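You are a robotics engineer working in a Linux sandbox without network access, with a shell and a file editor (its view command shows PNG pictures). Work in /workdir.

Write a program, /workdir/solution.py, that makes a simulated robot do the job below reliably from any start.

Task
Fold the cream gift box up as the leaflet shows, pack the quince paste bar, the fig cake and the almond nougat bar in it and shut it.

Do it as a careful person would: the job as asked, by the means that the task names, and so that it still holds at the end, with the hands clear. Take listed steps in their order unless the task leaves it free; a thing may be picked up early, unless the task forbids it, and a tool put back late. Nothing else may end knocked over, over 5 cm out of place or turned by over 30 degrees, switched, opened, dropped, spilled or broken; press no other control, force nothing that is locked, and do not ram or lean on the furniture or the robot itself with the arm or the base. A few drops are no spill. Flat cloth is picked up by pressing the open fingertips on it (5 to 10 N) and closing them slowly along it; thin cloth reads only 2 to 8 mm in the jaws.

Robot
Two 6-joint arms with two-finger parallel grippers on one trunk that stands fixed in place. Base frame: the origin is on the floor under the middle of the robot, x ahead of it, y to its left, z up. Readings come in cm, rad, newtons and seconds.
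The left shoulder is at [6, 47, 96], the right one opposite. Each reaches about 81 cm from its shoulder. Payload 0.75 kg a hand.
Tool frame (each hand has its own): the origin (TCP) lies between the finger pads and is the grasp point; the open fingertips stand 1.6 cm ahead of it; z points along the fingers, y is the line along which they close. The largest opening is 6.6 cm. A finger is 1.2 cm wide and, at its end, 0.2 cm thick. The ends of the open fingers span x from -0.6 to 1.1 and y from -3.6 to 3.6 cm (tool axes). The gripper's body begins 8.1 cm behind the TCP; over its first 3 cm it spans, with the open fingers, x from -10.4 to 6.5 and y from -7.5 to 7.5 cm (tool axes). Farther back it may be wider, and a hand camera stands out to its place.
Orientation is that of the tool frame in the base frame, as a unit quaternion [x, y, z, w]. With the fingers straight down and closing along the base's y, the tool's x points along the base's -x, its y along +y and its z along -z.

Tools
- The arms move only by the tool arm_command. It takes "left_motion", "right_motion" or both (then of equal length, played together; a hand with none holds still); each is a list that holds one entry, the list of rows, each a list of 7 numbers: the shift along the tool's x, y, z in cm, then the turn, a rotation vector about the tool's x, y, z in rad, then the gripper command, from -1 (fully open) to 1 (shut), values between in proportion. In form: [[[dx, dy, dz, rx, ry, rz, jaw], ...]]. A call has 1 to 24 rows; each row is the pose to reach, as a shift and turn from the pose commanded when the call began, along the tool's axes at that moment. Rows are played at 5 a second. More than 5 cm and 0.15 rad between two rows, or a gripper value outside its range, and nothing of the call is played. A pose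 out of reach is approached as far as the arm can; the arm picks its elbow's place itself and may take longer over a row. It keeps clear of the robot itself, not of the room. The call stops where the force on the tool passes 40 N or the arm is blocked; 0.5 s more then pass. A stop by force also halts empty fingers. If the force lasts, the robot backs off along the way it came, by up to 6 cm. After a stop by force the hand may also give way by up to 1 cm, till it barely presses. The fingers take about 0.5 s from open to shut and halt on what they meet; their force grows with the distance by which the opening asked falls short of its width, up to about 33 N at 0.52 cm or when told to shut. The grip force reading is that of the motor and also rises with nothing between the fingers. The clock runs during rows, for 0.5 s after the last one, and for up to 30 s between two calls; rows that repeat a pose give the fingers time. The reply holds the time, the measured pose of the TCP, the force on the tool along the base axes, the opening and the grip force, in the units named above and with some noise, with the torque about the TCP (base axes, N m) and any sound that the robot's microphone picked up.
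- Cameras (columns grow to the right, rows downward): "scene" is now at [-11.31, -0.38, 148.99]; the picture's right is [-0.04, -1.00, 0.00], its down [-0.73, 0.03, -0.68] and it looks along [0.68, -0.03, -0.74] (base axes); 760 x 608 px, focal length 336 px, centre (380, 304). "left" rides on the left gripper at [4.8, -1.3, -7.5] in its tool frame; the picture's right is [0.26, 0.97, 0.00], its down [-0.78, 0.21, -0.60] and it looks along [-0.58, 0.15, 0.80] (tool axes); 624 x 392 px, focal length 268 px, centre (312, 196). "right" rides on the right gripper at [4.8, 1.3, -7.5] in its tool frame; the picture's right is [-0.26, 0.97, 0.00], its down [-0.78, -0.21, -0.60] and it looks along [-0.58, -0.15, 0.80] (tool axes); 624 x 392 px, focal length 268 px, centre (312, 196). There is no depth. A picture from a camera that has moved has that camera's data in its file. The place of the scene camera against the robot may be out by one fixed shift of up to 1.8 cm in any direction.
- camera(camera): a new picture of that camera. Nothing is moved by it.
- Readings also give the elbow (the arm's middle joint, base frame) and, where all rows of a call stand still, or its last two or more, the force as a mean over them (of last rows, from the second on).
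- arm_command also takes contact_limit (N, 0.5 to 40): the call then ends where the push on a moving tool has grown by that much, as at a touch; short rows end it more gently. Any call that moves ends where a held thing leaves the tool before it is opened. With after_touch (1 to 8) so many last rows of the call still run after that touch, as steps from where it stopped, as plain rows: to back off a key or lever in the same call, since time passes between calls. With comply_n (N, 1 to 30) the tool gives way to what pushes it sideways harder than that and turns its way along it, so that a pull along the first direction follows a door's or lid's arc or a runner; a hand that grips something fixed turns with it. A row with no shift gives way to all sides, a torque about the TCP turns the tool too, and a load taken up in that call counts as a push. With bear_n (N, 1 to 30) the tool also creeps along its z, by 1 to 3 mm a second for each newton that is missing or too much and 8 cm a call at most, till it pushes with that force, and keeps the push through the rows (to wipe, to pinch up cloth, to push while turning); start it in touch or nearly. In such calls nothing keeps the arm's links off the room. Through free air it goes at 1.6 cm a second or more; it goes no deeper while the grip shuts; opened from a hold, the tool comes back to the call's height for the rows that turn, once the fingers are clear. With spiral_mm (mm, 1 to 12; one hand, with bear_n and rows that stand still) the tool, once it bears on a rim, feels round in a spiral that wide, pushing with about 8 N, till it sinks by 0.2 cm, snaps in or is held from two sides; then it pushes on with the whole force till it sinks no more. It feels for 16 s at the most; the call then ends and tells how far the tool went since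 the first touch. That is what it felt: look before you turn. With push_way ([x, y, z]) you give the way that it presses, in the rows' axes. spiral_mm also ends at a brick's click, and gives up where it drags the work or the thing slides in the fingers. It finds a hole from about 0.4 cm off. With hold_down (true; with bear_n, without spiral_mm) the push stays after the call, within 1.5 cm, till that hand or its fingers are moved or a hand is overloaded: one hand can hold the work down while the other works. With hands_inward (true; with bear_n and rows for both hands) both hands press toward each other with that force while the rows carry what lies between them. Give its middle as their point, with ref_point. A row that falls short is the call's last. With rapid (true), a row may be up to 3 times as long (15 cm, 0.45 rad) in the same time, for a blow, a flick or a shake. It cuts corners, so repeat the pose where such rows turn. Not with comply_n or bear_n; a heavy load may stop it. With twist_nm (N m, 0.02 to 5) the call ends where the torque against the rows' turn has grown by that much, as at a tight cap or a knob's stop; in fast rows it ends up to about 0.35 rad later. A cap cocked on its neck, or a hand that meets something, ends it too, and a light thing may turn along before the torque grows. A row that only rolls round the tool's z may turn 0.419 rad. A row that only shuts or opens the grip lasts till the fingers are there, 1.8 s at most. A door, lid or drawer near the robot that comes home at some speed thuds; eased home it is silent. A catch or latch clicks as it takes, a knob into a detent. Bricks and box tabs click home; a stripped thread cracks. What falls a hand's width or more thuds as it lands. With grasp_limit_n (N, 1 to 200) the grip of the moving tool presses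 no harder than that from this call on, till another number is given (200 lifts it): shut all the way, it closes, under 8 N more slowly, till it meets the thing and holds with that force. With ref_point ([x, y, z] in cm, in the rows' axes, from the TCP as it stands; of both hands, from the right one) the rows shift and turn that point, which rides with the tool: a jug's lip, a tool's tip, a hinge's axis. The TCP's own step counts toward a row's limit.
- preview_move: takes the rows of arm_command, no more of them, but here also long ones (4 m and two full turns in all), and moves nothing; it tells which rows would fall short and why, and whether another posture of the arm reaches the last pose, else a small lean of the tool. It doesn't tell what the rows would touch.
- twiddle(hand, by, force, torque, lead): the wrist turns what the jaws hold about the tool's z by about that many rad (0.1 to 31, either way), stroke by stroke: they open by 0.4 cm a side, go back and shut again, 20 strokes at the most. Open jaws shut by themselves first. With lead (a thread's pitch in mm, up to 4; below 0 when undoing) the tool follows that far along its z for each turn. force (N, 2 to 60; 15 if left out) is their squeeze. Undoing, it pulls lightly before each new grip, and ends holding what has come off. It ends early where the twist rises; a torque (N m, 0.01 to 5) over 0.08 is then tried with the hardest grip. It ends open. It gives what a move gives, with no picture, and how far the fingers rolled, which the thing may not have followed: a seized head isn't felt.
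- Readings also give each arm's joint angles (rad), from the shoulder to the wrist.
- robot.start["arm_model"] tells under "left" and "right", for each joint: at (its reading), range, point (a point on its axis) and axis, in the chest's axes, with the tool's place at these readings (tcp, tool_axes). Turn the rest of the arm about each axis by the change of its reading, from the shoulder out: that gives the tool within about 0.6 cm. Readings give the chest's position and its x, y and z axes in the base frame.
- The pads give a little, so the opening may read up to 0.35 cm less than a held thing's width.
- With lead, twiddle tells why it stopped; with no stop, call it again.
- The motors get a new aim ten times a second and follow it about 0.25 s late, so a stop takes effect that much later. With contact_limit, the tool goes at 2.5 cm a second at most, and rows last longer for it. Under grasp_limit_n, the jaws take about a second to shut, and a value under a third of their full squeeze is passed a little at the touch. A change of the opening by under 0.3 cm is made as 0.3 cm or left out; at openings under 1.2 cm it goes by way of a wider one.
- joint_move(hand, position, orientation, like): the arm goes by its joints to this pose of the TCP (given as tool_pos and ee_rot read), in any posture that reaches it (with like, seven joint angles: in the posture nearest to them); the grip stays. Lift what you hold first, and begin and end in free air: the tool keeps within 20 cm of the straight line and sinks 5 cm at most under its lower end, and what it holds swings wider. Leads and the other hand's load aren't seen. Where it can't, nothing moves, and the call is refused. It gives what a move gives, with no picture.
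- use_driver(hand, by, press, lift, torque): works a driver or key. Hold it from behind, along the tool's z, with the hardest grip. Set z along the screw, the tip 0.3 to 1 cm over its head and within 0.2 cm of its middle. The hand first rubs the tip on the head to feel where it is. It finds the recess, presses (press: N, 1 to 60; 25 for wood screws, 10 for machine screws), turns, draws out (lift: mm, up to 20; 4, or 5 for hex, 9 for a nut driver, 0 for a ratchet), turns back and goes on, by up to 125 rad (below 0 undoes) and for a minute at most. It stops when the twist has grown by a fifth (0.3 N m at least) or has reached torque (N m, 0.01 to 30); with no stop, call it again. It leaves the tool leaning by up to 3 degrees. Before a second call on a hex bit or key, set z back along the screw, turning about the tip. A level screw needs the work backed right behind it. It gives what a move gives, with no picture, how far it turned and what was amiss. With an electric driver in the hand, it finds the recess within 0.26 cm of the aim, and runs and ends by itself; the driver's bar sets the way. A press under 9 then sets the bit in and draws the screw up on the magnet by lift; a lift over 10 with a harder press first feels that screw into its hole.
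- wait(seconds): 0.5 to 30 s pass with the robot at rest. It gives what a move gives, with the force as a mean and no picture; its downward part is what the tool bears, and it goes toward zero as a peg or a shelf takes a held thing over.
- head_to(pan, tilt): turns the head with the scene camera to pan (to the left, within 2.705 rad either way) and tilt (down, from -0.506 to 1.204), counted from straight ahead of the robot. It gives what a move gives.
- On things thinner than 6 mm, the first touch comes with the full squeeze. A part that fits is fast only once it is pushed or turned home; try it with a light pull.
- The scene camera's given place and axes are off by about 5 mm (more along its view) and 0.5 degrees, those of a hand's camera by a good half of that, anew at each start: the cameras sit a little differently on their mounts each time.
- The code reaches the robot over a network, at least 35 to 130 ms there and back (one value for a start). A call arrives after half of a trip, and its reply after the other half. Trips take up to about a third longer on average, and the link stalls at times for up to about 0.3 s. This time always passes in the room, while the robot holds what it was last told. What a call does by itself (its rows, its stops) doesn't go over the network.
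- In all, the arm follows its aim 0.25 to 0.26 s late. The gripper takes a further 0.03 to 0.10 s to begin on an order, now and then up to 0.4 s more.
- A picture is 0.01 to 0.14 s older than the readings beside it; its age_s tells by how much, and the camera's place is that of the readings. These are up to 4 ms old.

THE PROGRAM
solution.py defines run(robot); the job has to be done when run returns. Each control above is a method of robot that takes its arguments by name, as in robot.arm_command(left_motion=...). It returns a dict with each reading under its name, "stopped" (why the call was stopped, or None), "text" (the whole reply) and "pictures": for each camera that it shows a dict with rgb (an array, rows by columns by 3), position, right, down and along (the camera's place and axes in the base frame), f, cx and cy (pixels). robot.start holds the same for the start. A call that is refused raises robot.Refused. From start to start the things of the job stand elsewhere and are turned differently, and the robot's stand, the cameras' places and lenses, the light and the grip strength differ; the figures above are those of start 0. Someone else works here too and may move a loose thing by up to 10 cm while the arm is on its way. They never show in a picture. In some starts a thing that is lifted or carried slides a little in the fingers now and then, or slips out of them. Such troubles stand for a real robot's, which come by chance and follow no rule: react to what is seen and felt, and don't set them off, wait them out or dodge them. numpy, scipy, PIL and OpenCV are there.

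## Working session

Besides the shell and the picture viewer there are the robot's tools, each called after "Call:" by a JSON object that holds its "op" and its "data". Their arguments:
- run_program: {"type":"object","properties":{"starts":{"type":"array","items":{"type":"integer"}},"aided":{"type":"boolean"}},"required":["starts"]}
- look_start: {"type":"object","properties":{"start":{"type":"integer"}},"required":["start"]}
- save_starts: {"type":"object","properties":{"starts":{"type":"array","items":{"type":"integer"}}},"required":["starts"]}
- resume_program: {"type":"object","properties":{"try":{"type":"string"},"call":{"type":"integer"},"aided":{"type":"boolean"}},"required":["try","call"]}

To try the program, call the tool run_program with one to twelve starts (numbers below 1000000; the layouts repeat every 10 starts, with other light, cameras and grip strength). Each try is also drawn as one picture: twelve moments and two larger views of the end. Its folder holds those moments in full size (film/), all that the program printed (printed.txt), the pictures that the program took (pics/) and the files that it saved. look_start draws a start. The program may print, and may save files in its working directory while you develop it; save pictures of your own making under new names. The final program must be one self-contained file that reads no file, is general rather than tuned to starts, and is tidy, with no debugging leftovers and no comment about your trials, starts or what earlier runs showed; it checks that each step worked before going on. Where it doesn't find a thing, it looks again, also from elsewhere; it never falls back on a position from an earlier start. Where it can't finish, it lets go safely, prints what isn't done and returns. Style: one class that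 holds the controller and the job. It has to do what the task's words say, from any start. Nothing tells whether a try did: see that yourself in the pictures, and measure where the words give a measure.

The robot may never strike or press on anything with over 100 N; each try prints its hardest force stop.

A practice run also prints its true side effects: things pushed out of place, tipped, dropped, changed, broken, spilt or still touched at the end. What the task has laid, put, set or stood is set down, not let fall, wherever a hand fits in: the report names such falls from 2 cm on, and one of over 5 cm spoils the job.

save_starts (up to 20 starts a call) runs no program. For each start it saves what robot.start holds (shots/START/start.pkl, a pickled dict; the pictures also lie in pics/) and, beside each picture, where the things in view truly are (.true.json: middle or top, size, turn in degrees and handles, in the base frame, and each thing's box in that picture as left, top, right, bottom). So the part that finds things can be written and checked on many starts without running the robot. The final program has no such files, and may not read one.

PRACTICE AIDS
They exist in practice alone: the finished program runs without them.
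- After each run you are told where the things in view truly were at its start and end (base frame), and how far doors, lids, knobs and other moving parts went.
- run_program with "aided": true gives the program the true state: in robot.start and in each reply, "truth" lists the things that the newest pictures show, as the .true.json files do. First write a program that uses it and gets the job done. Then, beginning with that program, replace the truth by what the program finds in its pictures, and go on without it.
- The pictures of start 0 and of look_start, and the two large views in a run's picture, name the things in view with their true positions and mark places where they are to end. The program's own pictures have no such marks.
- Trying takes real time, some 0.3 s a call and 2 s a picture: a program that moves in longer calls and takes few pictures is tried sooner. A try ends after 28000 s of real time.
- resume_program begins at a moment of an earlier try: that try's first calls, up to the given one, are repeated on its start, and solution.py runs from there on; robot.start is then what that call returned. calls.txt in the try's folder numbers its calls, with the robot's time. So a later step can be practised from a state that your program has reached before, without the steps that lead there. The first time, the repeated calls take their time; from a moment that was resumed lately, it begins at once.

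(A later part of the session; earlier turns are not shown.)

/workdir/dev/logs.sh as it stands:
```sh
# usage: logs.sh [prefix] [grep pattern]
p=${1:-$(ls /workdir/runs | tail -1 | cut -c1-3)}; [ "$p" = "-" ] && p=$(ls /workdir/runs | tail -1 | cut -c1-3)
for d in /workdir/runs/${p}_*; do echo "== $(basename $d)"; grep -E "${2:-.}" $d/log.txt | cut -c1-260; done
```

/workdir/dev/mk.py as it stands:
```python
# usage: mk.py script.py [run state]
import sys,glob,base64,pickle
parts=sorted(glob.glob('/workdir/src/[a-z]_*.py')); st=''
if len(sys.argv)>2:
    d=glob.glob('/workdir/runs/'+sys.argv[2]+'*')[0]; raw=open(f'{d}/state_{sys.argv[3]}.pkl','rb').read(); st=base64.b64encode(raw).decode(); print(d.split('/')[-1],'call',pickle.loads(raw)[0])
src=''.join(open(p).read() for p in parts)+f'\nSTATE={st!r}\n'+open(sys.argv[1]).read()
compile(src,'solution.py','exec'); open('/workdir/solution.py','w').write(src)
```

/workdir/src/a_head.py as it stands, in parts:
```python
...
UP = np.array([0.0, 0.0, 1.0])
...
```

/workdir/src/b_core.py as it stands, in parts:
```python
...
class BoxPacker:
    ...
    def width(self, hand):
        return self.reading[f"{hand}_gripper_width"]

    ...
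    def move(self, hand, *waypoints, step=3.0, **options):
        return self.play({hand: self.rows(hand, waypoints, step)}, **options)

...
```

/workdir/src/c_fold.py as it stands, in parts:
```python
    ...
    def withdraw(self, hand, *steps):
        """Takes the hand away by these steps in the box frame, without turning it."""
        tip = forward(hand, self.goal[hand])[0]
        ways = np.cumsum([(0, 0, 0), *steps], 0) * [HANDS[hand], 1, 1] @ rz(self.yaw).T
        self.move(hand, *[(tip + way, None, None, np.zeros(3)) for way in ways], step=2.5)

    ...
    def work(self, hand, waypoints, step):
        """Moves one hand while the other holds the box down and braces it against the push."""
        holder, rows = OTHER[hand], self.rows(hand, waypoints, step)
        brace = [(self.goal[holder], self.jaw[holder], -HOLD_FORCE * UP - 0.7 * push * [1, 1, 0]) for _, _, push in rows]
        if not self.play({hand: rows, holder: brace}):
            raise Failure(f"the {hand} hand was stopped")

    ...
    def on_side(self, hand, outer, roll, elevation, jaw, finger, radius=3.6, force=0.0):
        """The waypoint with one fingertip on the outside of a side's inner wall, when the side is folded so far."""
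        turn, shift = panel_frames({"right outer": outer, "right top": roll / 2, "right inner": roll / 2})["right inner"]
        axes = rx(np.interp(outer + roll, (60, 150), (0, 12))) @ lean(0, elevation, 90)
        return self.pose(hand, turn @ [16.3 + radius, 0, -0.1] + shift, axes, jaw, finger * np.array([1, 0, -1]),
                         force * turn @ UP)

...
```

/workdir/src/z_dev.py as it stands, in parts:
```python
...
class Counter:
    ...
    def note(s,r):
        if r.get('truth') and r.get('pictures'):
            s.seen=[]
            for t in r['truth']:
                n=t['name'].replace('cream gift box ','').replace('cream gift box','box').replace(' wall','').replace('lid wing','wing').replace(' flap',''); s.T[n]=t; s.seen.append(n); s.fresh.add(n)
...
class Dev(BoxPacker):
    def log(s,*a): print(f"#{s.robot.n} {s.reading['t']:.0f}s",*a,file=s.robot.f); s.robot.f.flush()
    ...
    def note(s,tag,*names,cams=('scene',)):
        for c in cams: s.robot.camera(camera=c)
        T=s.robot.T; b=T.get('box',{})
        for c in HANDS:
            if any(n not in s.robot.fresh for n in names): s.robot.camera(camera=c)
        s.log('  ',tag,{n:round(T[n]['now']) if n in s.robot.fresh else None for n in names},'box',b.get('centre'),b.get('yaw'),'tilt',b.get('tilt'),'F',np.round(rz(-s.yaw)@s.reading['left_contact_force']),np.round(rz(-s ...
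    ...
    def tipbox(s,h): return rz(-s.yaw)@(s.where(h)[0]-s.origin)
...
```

Call:
{"op": "resume_program", "data": {"try": "031_start7", "call": 192, "aided": true}}

```text
start 7: the program ran to its end; ended at 333 s after 18 calls; force stops 1, the hardest at 45 N; side effects: gift is still touched; gift right side is still touched; gift right inner is still touched; picture: runs/032_start7/film.png
truly, at the start (base frame, cm): cream gift box middle [37.3, -10.1, 74.1], turned -60.0 degrees; quince paste bar middle [36.7, 33.9, 75.0], turned -105.0 degrees; cream gift box inside top [37.6, -9.9, 74.3], turned -60.0 degrees; fig cake middle [46.9, 31.6, 75.0], turned 27.0 degrees; almond nougat bar middle [30.0, -37.5, 75.0], turned -171.0 degrees; cream gift box left inner wall middle [27.8, 6.3, 74.1], turned to 0.0 degrees (shut 90.0, open 0.0); cream gift box left wall top middle [29.3, 3.8, 74.1], turned to 0.0 degrees (shut 90.0, open 0.0); cream gift box left back ear middle [38.2, 4.9, 74.1], turned to 0.0 degrees (shut 90.0, open 0.0); cream gift box front wall middle [30.1, -14.3, 74.1], turned to 0.0 degrees (shut 90.0, open 0.0); cream gift box left outer wall middle [30.8, 1.2, 74.1], turned to -0.0 degrees (shut 90.0, open 0.0); cream gift box right front ear middle [36.4, -25.0, 74.1], turned to -0.0 degrees (shut 90.0, open 0.0); cream gift box left lid wing middle [46.2, 8.0, 74.1], turned to 0.0 degrees (shut 90.0, open 0.0); cream gift box right outer wall middle [43.8, -21.3, 74.1], turned to -0.0 degrees (shut 90.0, open 0.0); cream gift box left front ear middle [23.9, -3.4, 74.1], turned to -0.0 degrees (shut 90.0, open 0.0); cream gift box right wall top middle [45.3, -23.9, 74.1], turned to 0.0 degrees (shut 90.0, open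 0.0); cream gift box back wall middle [44.6, -5.8, 74.1], turned to -0.0 degrees (shut 90.0, open 0.0)
truly, at the end (base frame, cm): cream gift box middle [38.5, 0.5, 74.1], turned -89.0 degrees; quince paste bar middle [36.7, 33.9, 75.0], turned -105.0 degrees; cream gift box inside top [38.9, 0.5, 74.3], turned -89.0 degrees; fig cake middle [46.9, 31.6, 75.0], turned 27.0 degrees; almond nougat bar middle [30.0, -37.5, 75.0], turned -171.0 degrees; cream gift box right wall top middle [38.7, -8.6, 79.6], turned to 28.6 degrees (shut 90.0, open 0.0); cream gift box right inner wall middle [38.7, -5.8, 79.4], turned to 59.5 degrees (shut 90.0, open 0.0); cream gift box right outer wall middle [38.8, -9.3, 76.8], turned to 101.6 degrees (shut 90.0, open 0.0); cream gift box right back ear middle [43.7, -8.2, 77.4], turned to 117.2 degrees (shut 90.0, open 0.0); cream gift box right front ear middle [33.7, -8.4, 77.4], turned to 118.7 degrees (shut 90.0, open 0.0); cream gift box front wall middle [31.5, 0.3, 76.5], turned to 61.5 degrees (shut 90.0, open 0.0); cream gift box left front ear middle [33.5, 11.0, 77.5], turned to 75.2 degrees (shut 90.0, open 0.0); cream gift box left back ear middle [43.1, 11.2, 77.5], turned to 75.1 degrees (shut 90.0, open 0.0); cream gift box back wall middle [45.5, 0.7, 76.5], turned to 61.7 degrees (shut 90.0, open 0.0); cream gift box left outer wall middle [38.2, 13.5, 74.2], turned to 0.0 degrees (shut 90.0, open 0.0); cream gift box right lid wing middle [49.7, -10.4, 83.9], turned to 0.1 degrees (shut 90.0, open 0.0)
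truly, parts that move: cream gift box left inner wall turns from 90 (shut) to 0 (open) degrees: 0 at the start, 0 to 0 on the way, 0 at the end; cream gift box left wall top turns from 90 (shut) to 0 (open) degrees: 0 at the start, 0 to 0.3 on the way, 0.3 at the end; cream gift box left back ear turns from 90 (shut) to 0 (open) degrees: 0 at the start, 0 to 75.2 on the way, 75.1 at the end; cream gift box front wall turns from 90 (shut) to 0 (open) degrees: 0 at the start, 0 to 63.5 on the way, 61.5 at the end; cream gift box left outer wall turns from 90 (shut) to 0 (open) degrees: -0 at the start, -0 to -0 on the way, 0 at the end; cream gift box right front ear turns from 90 (shut) to 0 (open) degrees: -0 at the start, -0 to 119.5 on the way, 118.7 at the end; cream gift box left lid wing turns from 90 (shut) to 0 (open) degrees: 0 at the start, 0 to 18.1 on the way, 18.1 at the end; cream gift box right outer wall turns from 90 (shut) to 0 (open) degrees: -0 at the start, -0 to 102.7 on the way, 101.6 at the end
FAILED  in work
    super().work(h,*a,**k)
    ~~~~~~~~~~~~^^^^^^^^^^
  File "solution.py", line 756, in work
    raise Failure(f"the {hand} hand was stopped")
<run_path>.Failure: the right hand was stopped
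```

```bash
cd /workdir && sh dev/logs.sh | sed 's/right //g; s/box \[.*F//'
```

```text
== 032_start7
#196 321s    rest {'outer': 43, 'top': 1, 'inner': 1, 'front ear': None, 'back ear': 77, 'front': 64, 'back': 59}  [-1. -0. 20.] [ 1. -5.  4.]
#199 325s    roll 50 {'outer': 100, 'top': 17, 'inner': 13, 'front ear': 112, 'back ear': 109, 'front': 63, 'back': 59}  [-3. -2. 22.] [ 6. -6.  5.]
#201 327s    roll 80 {'outer': 100, 'top': 40, 'inner': 22, 'front ear': 116, 'back ear': 113, 'front': 62, 'back': 59}  [-3. -1. 21.] [ 6. -4.  6.]
#203 328s    roll 100 {'outer': 101, 'top': 29, 'inner': 51, 'front ear': 116, 'back ear': 113, 'front': 62, 'back': 59}  [ 1.  1. 20.] [ 6. -6. 10.]
#203 328s MARK astride
#205 329s    roll 115 {'outer': 102, 'top': 26, 'inner': 57, 'front ear': 119, 'back ear': 115, 'front': 61, 'back': 60}  [ 1.  1. 19.] [-3.  0. 17.]
#207 330s    roll 130 {'outer': 103, 'top': 26, 'inner': 59, 'front ear': 119, 'back ear': 116, 'front': 60, 'back': 61}  [ 2. -0. 20.] [-1. -3. 22.]
#209 332s    roll 145 {'outer': 102, 'top': 28, 'inner': 59, 'front ear': 120, 'back ear': 117, 'front': 61, 'back': 61}  [-2. -2. 20.] [-3. -4. 29.]
   #210 TEXT ['stopped in row 2 (hand): the force on the tool passed its limit at 45 N (the readings are from after the stop); the commanded pose is now the measured one']
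#210 333s Traceback (most recent call last):
  File "solution.py", line 979, in run
    try: script(b)
         ~~~~~~^^^
  File "solution.py", line 984, in script
    b.roll_side('right'); b.mark('side')
    ~~~~~~~~~~~^^^^^^^^^
  File "solution.py", line 908, in roll_side
    self.work(hand, [self.on_side(hand, 90, roll, 90, jaw, -1, force=2)], 0.5)
    ~~~~~~~~~^^^^^^^^^^^^^^^^^^^^^^^^^^^^^^^^^^^^^^^^^^^^^^^^^^^^^^^^^^^^^^^^^
  File "solution.py", line 964, in work
    super().work(h,*a,**k)
    ~~~~~~~~~~~~^^^^^^^^^^
  File "solution.py", line 756, in work
    raise Failure(f"the {hand} hand was stopped")
<run_path>.Failure: the hand was stopped
```

```bash
cd /workdir && cat > dev/s9.py <<'E'
def script(b):
    hand='right'; names=[f"{hand} {part}" for part in ("outer", "top", "inner", "front ear", "back ear")] + ["front", "back"]
    for outer,roll,jaw in ((84,100,5.4),(80,112,5.2),(80,130,4.6),(82,145,3.8),(85,160,2.8),(88,175,1.6)):
        b.work(hand,[b.on_side(hand,outer,roll,90,jaw,-1,force=2)],0.4); b.note(f'{outer} {roll}',*names,cams=['left']); b.log(b.tipbox(hand),b.width(hand))
    tip, axes, _, _ = b.on_side(hand, 90, 180, 90, 1.0, -1)
    b.move(hand, (tip, axes, 0.0, -5 * UP), hold=4)
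    b.note("squeezed %.2f" % b.width(hand), *names)
    b.move(hand, (tip, axes, 4.0, np.zeros(3)), hold=2)
    b.withdraw(hand, (0, 0, 8))
    b.note("released", *names)
E
python3 dev/mk.py dev/s9.py 032 astride
```

```text
032_start7 call 203
```

Call:
{"op": "resume_program", "data": {"try": "032_start7", "call": 203, "aided": true}}

```text
start 7: the program ran to its end; ended at 336 s after 13 calls; force stops 1, the hardest at 46 N; side effects: gift is still touched; gift right side is still touched; gift right inner is still touched; picture: runs/033_start7/film.png
truly, at the start (base frame, cm): cream gift box middle [37.3, -10.1, 74.1], turned -60.0 degrees; quince paste bar middle [36.7, 33.9, 75.0], turned -105.0 degrees; cream gift box inside top [37.6, -9.9, 74.3], turned -60.0 degrees; fig cake middle [46.9, 31.6, 75.0], turned 27.0 degrees; almond nougat bar middle [30.0, -37.5, 75.0], turned -171.0 degrees; cream gift box left inner wall middle [27.8, 6.3, 74.1], turned to 0.0 degrees (shut 90.0, open 0.0); cream gift box left wall top middle [29.3, 3.8, 74.1], turned to 0.0 degrees (shut 90.0, open 0.0); cream gift box left back ear middle [38.2, 4.9, 74.1], turned to 0.0 degrees (shut 90.0, open 0.0); cream gift box front wall middle [30.1, -14.3, 74.1], turned to 0.0 degrees (shut 90.0, open 0.0); cream gift box left outer wall middle [30.8, 1.2, 74.1], turned to -0.0 degrees (shut 90.0, open 0.0); cream gift box right front ear middle [36.4, -25.0, 74.1], turned to -0.0 degrees (shut 90.0, open 0.0); cream gift box left lid wing middle [46.2, 8.0, 74.1], turned to 0.0 degrees (shut 90.0, open 0.0); cream gift box right outer wall middle [43.8, -21.3, 74.1], turned to -0.0 degrees (shut 90.0, open 0.0); cream gift box left front ear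 middle [23.9, -3.4, 74.1], turned to -0.0 degrees (shut 90.0, open 0.0); cream gift box right wall top middle [45.3, -23.9, 74.1], turned to 0.0 degrees (shut 90.0, open 0.0); cream gift box back wall middle [44.6, -5.8, 74.1], turned to -0.0 degrees (shut 90.0, open 0.0)
truly, at the end (base frame, cm): cream gift box middle [38.5, 0.5, 74.1], turned -89.0 degrees; quince paste bar middle [36.7, 33.9, 75.0], turned -105.0 degrees; cream gift box inside top [38.9, 0.5, 74.3], turned -89.0 degrees; fig cake middle [46.9, 31.6, 75.0], turned 27.0 degrees; almond nougat bar middle [30.0, -37.5, 75.0], turned -171.0 degrees; cream gift box right wall top middle [38.7, -9.0, 79.7], turned to 20.0 degrees (shut 90.0, open 0.0); cream gift box right inner wall middle [38.6, -6.4, 79.3], turned to 79.0 degrees (shut 90.0, open 0.0); cream gift box right outer wall middle [38.7, -9.5, 76.8], turned to 97.3 degrees (shut 90.0, open 0.0); cream gift box right front ear middle [34.0, -8.9, 77.5], turned to 106.8 degrees (shut 90.0, open 0.0); cream gift box front wall middle [31.5, 0.3, 76.5], turned to 63.2 degrees (shut 90.0, open 0.0); cream gift box left front ear middle [33.5, 11.0, 77.5], turned to 75.2 degrees (shut 90.0, open 0.0); cream gift box left back ear middle [42.9, 11.2, 77.5], turned to 75.1 degrees (shut 90.0, open 0.0); cream gift box back wall middle [45.4, 0.6, 76.5], turned to 63.8 degrees (shut 90.0, open 0.0); cream gift box left outer wall middle [38.2, 13.4, 74.2], turned to 0.0 degrees (shut 90.0, open 0.0); cream gift box right lid wing middle [49.3, -10.4, 84.1], turned to 0.1 degrees (shut 90.0, open 0.0); cream gift box left wall top middle [38.1, 16.4, 74.2], turned to 0.3 degrees (shut 90.0, open 0.0)
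truly, parts that move: cream gift box left inner wall turns from 90 (shut) to 0 (open) degrees: 0 at the start, 0 to 0 on the way, 0 at the end; cream gift box left wall top turns from 90 (shut) to 0 (open) degrees: 0 at the start, 0 to 0.3 on the way, 0.3 at the end; cream gift box left back ear turns from 90 (shut) to 0 (open) degrees: 0 at the start, 0 to 75.1 on the way, 75.1 at the end; cream gift box front wall turns from 90 (shut) to 0 (open) degrees: 0 at the start, 0 to 63.5 on the way, 63.2 at the end; cream gift box left outer wall turns from 90 (shut) to 0 (open) degrees: -0 at the start, -0 to -0 on the way, 0 at the end; cream gift box right front ear turns from 90 (shut) to 0 (open) degrees: -0 at the start, -0 to 116 on the way, 106.8 at the end; cream gift box left lid wing turns from 90 (shut) to 0 (open) degrees: 0 at the start, 0 to 0 on the way, 0 at the end; cream gift box right outer wall turns from 90 (shut) to 0 (open) degrees: -0 at the start, -0 to 101.2 on the way, 97.3 at the end
FAILED  in work
    super().work(h,*a,**k)
    ~~~~~~~~~~~~^^^^^^^^^^
  File "solution.py", line 756, in work
    raise Failure(f"the {hand} hand was stopped")
<run_path>.Failure: the right hand was stopped
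```

```bash
cd /workdir && sh dev/logs.sh | sed 's/right //g; s/box \[.*F//'
```

```text
== 033_start7
#207 330s    84 100 {'outer': 90, 'top': 38, 'inner': 51, 'front ear': 96, 'back ear': 103, 'front': 62, 'back': 59}  [-2. -2. 20.] [-9.  6. -0.]
#207 330s [9.72 0.1  6.08] 5.35
#209 331s    80 112 {'outer': 92, 'top': 34, 'inner': 57, 'front ear': 98, 'back ear': 104, 'front': 62, 'back': 60}  [-1. -1. 20.] [-5.  1. 10.]
#209 331s [9.55 0.05 5.91] 5.36
#211 333s    80 130 {'outer': 97, 'top': 28, 'inner': 66, 'front ear': 106, 'back ear': 109, 'front': 62, 'back': 62}  [ 1.  1. 19.] [-1. -2. 14.]
#211 333s [8.78 0.08 5.41] 4.72
#213 334s    82 145 {'outer': 97, 'top': 25, 'inner': 70, 'front ear': 107, 'back ear': 109, 'front': 62, 'back': 62}  [-2. -0. 18.] [-1. -3. 22.]
#213 334s [8.37 0.1  5.29] 3.83
#215 335s    85 160 {'outer': 98, 'top': 14, 'inner': 84, 'front ear': 106, 'back ear': 108, 'front': 62, 'back': 63}  [-1. -0. 19.] [-0. -6. 30.]
#215 335s [8.24 0.11 5.13] 3.37
   #216 TEXT ['stopped in row 2 (hand): the force on the tool passed its limit at 46 N (the readings are from after the stop); the commanded pose is now the measured one']
#216 336s Traceback (most recent call last):
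  File "solution.py", line 979, in run
    try: script(b)
         ~~~~~~^^^
  File "solution.py", line 986, in script
    b.work(hand,[b.on_side(hand,outer,roll,90,jaw,-1,force=2)],0.4); b.note(f'{outer} {roll}',*names,cams=['left']); b.log(b.tipbox(hand),b.width(hand))
    ~~~~~~^^^^^^^^^^^^^^^^^^^^^^^^^^^^^^^^^^^^^^^^^^^^^^^^^^^^^^^^^
  File "solution.py", line 964, in work
    super().work(h,*a,**k)
    ~~~~~~~~~~~~^^^^^^^^^^
  File "solution.py", line 756, in work
    raise Failure(f"the {hand} hand was stopped")
<run_path>.Failure: the hand was stopped
```

```bash
cd /workdir && ls && ls dev runs && cat src/a_head.py
```

```text
dev
pics
runs
shots
solution.py
src
start0
v
dev:
base.py
base2.py
dat.py
dry.py
e1.py
e2.py
e3.py
e4.py
e4b.py
e5.py
e6.py
e7.py
e8.py
end.py
fing.pkl
geo.py
geo2.py
hand.py
last.sh
logs.sh
mk.py
mont.py
s1.py
s2.py
s3.py
s4.py
s5.py
s6.py
s7.py
s8.py
s9.py
sc.py
stiff.py
t1.py
t10.py
t11.py
t12.py
t13.py
t2.py
t3.py
t4.py
t5.py
t6.py
t7.py
t8.py
t9.py
vis0.py

runs:
002_start0
003_start0
004_start7
005_start7
006_start7
007_start4
007_start7
008_start7
009_start7
010_start7
011_start7
012_start7
013_start7
015_start0
015_start3
015_start7
015_start9
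016_start7
017_start7
018_start7
019_start7
020_start7
021_start7
022_start7
023_start7
024_start7
025_start7
026_start7
027_start7
028_start7
029_start7
030_start7
031_start7
032_start7
033_start7
"""Folds a roll-end gift box from its flat blank, packs three sweets in it and shuts it.

Lengths are in cm, angles in degrees (joint angles in rad), forces in N. The box frame has its
origin on the table under the middle of the box's floor, u to the right, v to the lid, z up.
"""
import itertools

import cv2
import numpy as np
from scipy.ndimage import gaussian_filter, map_coordinates
from scipy.optimize import least_squares
from scipy.spatial.transform import Rotation

HANDS = {"left": -1, "right": 1}
OTHER = {"left": "right", "right": "left"}
UP = np.array([0.0, 0.0, 1.0])


class Failure(Exception):
    """A step of the job could not be done."""


class OutOfReach(Failure):
    """An arm cannot take the pose asked of it."""


def unit(v):
    return np.asarray(v, float) / np.linalg.norm(v)


def wrap(angle, period=360.0):
    return (angle + period / 2) % period - period / 2


def cosd(angle):
    return np.cos(np.radians(angle))


def sind(angle):
    return np.sin(np.radians(angle))


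def rx(angle):
    c, s = cosd(angle), sind(angle)
    return np.array([[1, 0, 0], [0, c, -s], [0, s, c]])


def ry(angle):
    c, s = cosd(angle), sind(angle)
    return np.array([[c, 0, s], [0, 1, 0], [-s, 0, c]])


def rz(angle):
    c, s = cosd(angle), sind(angle)
    return np.array([[c, -s, 0], [s, c, 0], [0, 0, 1]])


def from_rotvec(v):
    return cv2.Rodrigues(np.array(v, float))[0]


def to_rotvec(matrix):
    return Rotation.from_matrix(matrix).as_rotvec()


# ---------------------------------------------------------------------------------------- arms

SHOULDER = np.array([6.0, -47.0, 96.0])
MIRROR = np.diag([1.0, -1.0, 1.0])
FINGERS_DOWN = np.diag([-1.0, 1.0, -1.0])
FLANGE = np.array([[0.0, 0, 1], [0, 1, 0], [-1, 0, 0]])
TIP = np.array([0.36, 0.0, 1.6])  # midway between the fingertips, in the tool frame
OPEN = 6.6
JOINT_LAG = np.array([0.002, 0.0135, 0.007, 0.003, 0.003, 0.003])  # friction over stiffness
JOINT_SAG = np.array([0.0, 0.013, -0.006, 0.0, 0.005, 0.0])
JOINT_STIFFNESS = np.array([85.0, 280.0, 270.0, 45.0, 100.0, 15.0])  # N m / rad


def lean(azimuth, elevation, roll=0.0):
    """Tool axes with the wrist in this direction from the fingertips; at roll 0 the jaws are level."""
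    return rz(azimuth + 180) @ ry(elevation - 90) @ FINGERS_DOWN @ rz(roll)


def forward(hand, q):
    """Fingertip point and tool axes at these joint angles."""
    a = np.degrees(q)
    upper = rz(a[0]) @ ry(a[1])
    fore = upper @ ry(a[2] - 90)
    axes = fore @ rx(a[3]) @ ry(a[4]) @ rx(a[5]) @ FLANGE
    tip = SHOULDER + upper @ [6, 0, 30] + fore @ [30, 0, 0] + axes @ (TIP + [0, 0, 20])
    return (MIRROR @ tip, MIRROR @ axes @ MIRROR) if hand == "left" else (tip, axes)


def inverse(hand, tip, axes):
    """Joint angles for this fingertip point and these tool axes."""
    if hand == "left":
        tip, axes = MIRROR @ tip, MIRROR @ axes @ MIRROR
    wrist = tip - axes @ (TIP + [0, 0, 20]) - SHOULDER
    upper, fore, crook = np.hypot(6, 30), 30.0, np.arctan2(6, 30)
    if np.linalg.norm(wrist) > 59.9:
        raise OutOfReach(f"the {hand} arm is too short")
    bend = np.arccos((wrist @ wrist - upper ** 2 - fore ** 2) / (2 * upper * fore))
    waist = np.arctan2(wrist[1], wrist[0])
    shoulder = (np.arctan2(np.hypot(*wrist[:2]), wrist[2]) - crook
                - np.arctan2(fore * np.sin(bend), upper + fore * np.cos(bend)))
    local = (rz(np.degrees(waist)) @ ry(np.degrees(shoulder + bend + crook) - 90)).T @ axes
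    pitch = np.arccos(np.clip(local[0, 2], -1, 1))
    twist = np.arctan2(local[1, 2], -local[2, 2])
    jaws = (rx(np.degrees(twist)) @ ry(np.degrees(pitch))).T @ local[:, 1]
    roll = np.arctan2(jaws[2], jaws[1])
    if shoulder > 1.17 or not 0.1 < pitch < 2.12 or max(abs(twist), abs(roll)) > 2.95:
        raise OutOfReach(f"a joint of the {hand} arm is at its limit: {np.round([shoulder, twist, pitch, roll], 2)}")
    return np.array([waist, shoulder, bend + crook, twist, pitch, roll])


def yielding(hand, q, force):
    """How far the joints' aims must lead for the fingertips to push with this force."""
    if not force.any():
        return np.zeros(6)
    tip = forward(hand, q)[0]
    levers = np.array([forward(hand, q + 1e-5 * e)[0] - tip for e in np.eye(6)]) / 1e-3
    return levers @ force / JOINT_STIFFNESS


# ----------------------------------------------------------------------------------------- box

CARD = 0.3
HALF_DEPTH, HALF_WIDTH = 5.75, 10.33  # creases round the floor


def both_halves(points):
    return points + [(-u, v) for u, v in points[::-1]]


def make_panels():
    """Each panel's parent, a point on its crease, the way outward from it, and its flat outline."""
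    panels = {
        "floor": (None, (0, 0), (1, 0), both_halves([(10.33, -5.75), (10.33, 5.75)])),
        "front": ("floor", (0, -5.75), (0, -1), both_halves([(9.98, -11.05), (9.98, -5.75)])),
        "back": ("floor", (0, 5.75), (0, 1), both_halves([(9.98, 5.75), (9.98, 11.03)])),
        "lid": ("back", (0, 11.03), (0, 1), both_halves([(9.2, 11.03), (9.2, 22.2)])),
        "tuck": ("lid", (0, 22.2), (0, 1), both_halves([(8.85, 22.2), (8.85, 25.2), (8.3, 26.4), (7.0, 26.95)])),
    }
    ear = [(9.98, 5.95), (15.0, 5.95), (15.5, 6.2), (15.5, 9.3), (12.8, 10.7), (9.98, 10.95)]
    for hand, side in HANDS.items():
        for name, parent, outline in (
                ("front ear", "front", [(u, -v) for u, v in ear]),
                ("back ear", "back", ear),
                ("outer", "floor", [(10.33, -5.75), (15.64, -5.75), (15.64, 5.75), (10.33, 5.75)]),
                ("top", f"{hand} outer", [(15.64, -5.6), (16.3, -5.6), (16.3, 5.6), (15.64, 5.6)]),
                ("inner", f"{hand} top", [(16.3, -5.45), (21.6, -5.3), (21.6, 5.3), (16.3, 5.45)]),
                ("wing", "lid", [(9.2, 11.1), (11.2, 12.2), (13.0, 14.6), (13.8, 17.2), (13.8, 20.3), (9.2, 21.6)])):
            panels[f"{hand} {name}"] = (parent, (side * outline[0][0], 0), (side, 0),
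                                        [(side * u, v) for u, v in outline])
    return {name: (parent, np.array([*point, CARD / 2]), np.array([*way, 0.0]),
                   np.array([(u, v, CARD / 2) for u, v in outline]))
            for name, (parent, point, way, outline) in panels.items()}


PANELS = make_panels()


def panel_frames(folds):
    """For each panel, the turn and shift that take its flat points to where these folds put them."""
    frames = {None: (np.eye(3), np.zeros(3))}
    for name, (parent, point, way, _) in PANELS.items():
        turn, shift = frames[parent]
        fold = from_rotvec(np.array([way[1], -way[0], 0]) * np.radians(folds.get(name, 0.0)))
        frames[name] = (turn @ fold, shift + turn @ (point - fold @ point))
    return frames


def rim_samples(outline, spacing=0.4):
    """Points along a convex outline, with the edge's direction and its outward normal at each."""
    rows = []
    for a, b in zip(outline, np.roll(outline, -1, 0)):
        count = int(np.linalg.norm(b - a) / spacing)
        normal = np.cross(unit(b - a), UP)
        normal *= np.sign(normal @ (a - outline.mean(0)))
        rows += [(a + (b - a) * (k + 0.5) / count, unit(b - a), normal) for k in range(count)]
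    return np.array(rows)


RIMS = {name: rim_samples(panel[3]) for name, panel in PANELS.items()}
RIM_OWNER = np.concatenate([np.full(len(rim), k) for k, rim in enumerate(RIMS.values())])
RIM = np.concatenate(list(RIMS.values()))


def folded(folds, points, owners):
    """Flat points of the blank, each on the panel with that number, after folding."""
    frames = panel_frames(folds)
    turns = np.array([frames[name][0] for name in PANELS])
    shifts = np.array([frames[name][1] for name in PANELS])
    return np.einsum("nij,nj->ni", turns[owners], points) + shifts[owners]


# ------------------------------------------------------------------------------------ pictures

# outlines of the two fingertips as the right hand's camera sees them, in the tool frame
FINGER_OUTLINES = np.array([[(0.6, 4.15, 1.62), (0.88, 3.3, 1.62), (-0.16, 3.3, 1.62), (-1.21, 3.68, 1.62)],
                            [(0.6, -4.37, 1.62), (0.88, -3.3, 1.62), (-0.16, -3.3, 1.62), (-1.3, -4.04, 1.62)]])


def project(view, pose, points):
    """Pixels of these points for a camera at this pose (position, axes); nan behind the camera."""
    d = (points - pose[0]) @ pose[1]
    depth = np.where(d[..., 2:] > 1.0, d[..., 2:], np.nan)
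    return view["centre"] + view["f"] * d[..., :2] / depth


def sample(image, pixels):
    pixels = np.nan_to_num(pixels, nan=-9.0)
    return map_coordinates(image, [pixels[..., 1], pixels[..., 0]], order=1, cval=0.0)


def silhouette(view, pose, folds):
    """Mask of the pixels that the card covers."""
    mask = np.zeros(view["blue"].shape, np.uint8)
    frames = panel_frames(folds)
    for name, panel in PANELS.items():
        turn, shift = frames[name]
        corners = np.concatenate([panel[3] + CARD / 2 * UP, panel[3] - CARD / 2 * UP]) @ turn.T + shift
        pixels = project(view, pose, corners)
        if np.isfinite(pixels).all():
            cv2.fillConvexPoly(mask, cv2.convexHull(np.int32(pixels * 16)), 1, shift=4)
    return mask


def match_rim(view, pose, folds, reach):
    """Finds the card's edge against the table within reach pixels of where it is expected.

    Returns the flat points that were found, their panels, their pixels and the edge's normals.
    """
    def seen(points):
        return project(view, pose, folded(folds, points, RIM_OWNER))

    middle = seen(RIM[:, 0])
    normal = (seen(RIM[:, 0] + 0.05 * RIM[:, 1]) - middle)[:, ::-1] * [1, -1]
    normal /= np.linalg.norm(normal, axis=1, keepdims=True) + 1e-9
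    normal *= np.sign(((seen(RIM[:, 0] + 0.05 * RIM[:, 2]) - middle) * normal).sum(1))[:, None]
    face = np.sign(((seen(RIM[:, 0] + 0.05 * UP) - middle) * normal).sum(1))
    points = RIM[:, 0] + np.nan_to_num(face)[:, None] * CARD / 2 * UP
    pixels = seen(points)
    covered = silhouette(view, pose, folds).astype(np.float32)
    keep = np.isfinite(pixels + normal).all(1)
    keep &= (sample(covered, pixels + 2 * normal) < 0.3) & (sample(covered, pixels + 4 * normal) < 0.3)
    points, owners, pixels, normal = points[keep], RIM_OWNER[keep], pixels[keep], normal[keep]

    steps = np.arange(-reach - 3, reach + 3.1, 0.5)
    line = pixels[:, None] + normal[:, None] * steps[:, None]
    blue, card, wood = (sample(view[key], line) for key in ("blue", "card", "wood"))
    drop = (blue[:, 4:-8] - blue[:, 8:-4]) * (card[:, :-12] > 0.5) * (wood[:, 12:] > 0.5)
    best = np.argmax(drop * np.exp(-0.5 * (steps[6:-6] / reach) ** 2), 1).clip(1, drop.shape[1] - 2)
    before, peak, after = (drop[np.arange(len(best)), best + k] for k in (-1, 0, 1))
    offset = steps[6:-6][best] + 0.5 * np.clip(0.5 * (before - after) / np.minimum(before - 2 * peak + after, -1e-3), -1, 1)
    good = peak > 14
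    return points[good], owners[good], (pixels + normal * offset[:, None])[good], normal[good]


def align(views, state, spread, reaches):
    """Fits the parameters x so that the card's outline lies on its edges in all the views.

    state(x) gives the cameras' poses in the box frame and the folds; spread is how far each
    parameter may well be from zero. Returns x, its covariance and the number of edge points that fit.
    """
    x = np.zeros(len(spread))
    prior = np.diag(1 / np.square(spread))
    information, fitting = prior, 0
    for reach in reaches:
        poses, folds = state(x)
        matches = [match_rim(view, pose, folds, reach) for view, pose in zip(views, poses)]

        def errors(y):
            poses, folds = state(y)
            return np.nan_to_num(np.concatenate([
                ((project(view, pose, folded(folds, points, owners)) - pixels) * normal).sum(1)
                for view, pose, (points, owners, pixels, normal) in zip(views, poses, matches)]))

        error = errors(x)
        slopes = np.column_stack([(errors(x + 1e-3 * s * e) - error) / (1e-3 * s)
                                  for s, e in zip(spread, np.eye(len(x)))])
        for _ in range(5):
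            weight = 0.2 / ((0.2 * reach) ** 2 + error ** 2)
            information = slopes.T @ (slopes * weight[:, None]) + prior
            step = -np.linalg.solve(information, slopes.T @ (weight * error) + prior @ x)
            x, error = x + step, error + slopes @ step
        fitting = int((abs(error) < 1.0).sum())
    return x, np.linalg.inv(information), fitting


def find_finger(view, pixels):
    """How far a fingertip's outline lies in the picture from these pixels."""
    points, normals = [], []
    for a, b in zip(pixels, pixels[1:]):
        normal = unit((b - a)[::-1] * [1, -1])
        normals += [normal * np.sign(normal @ (a - pixels.mean(0)))] * 12
        points += list(a + (b - a) * np.linspace(0.1, 0.9, 12)[:, None])
    points, normals = np.array(points), np.array(normals)
    shift = np.zeros(2)
    for span, step in ((24, 1.0), (1.2, 0.15)):
        grid = shift + np.array(list(itertools.product(np.arange(-span, span + 0.01, step), repeat=2)))
        inside, outside = (sample(view["red"], grid[:, None] + points + k * normals) for k in (-1, 1))
        dark = sample(view["red"], grid[:, None] + points - 4 * normals) < 70
        shift = grid[np.argmax((np.sqrt((outside - inside).clip(0)) * dark).sum(1))]
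    return shift
```

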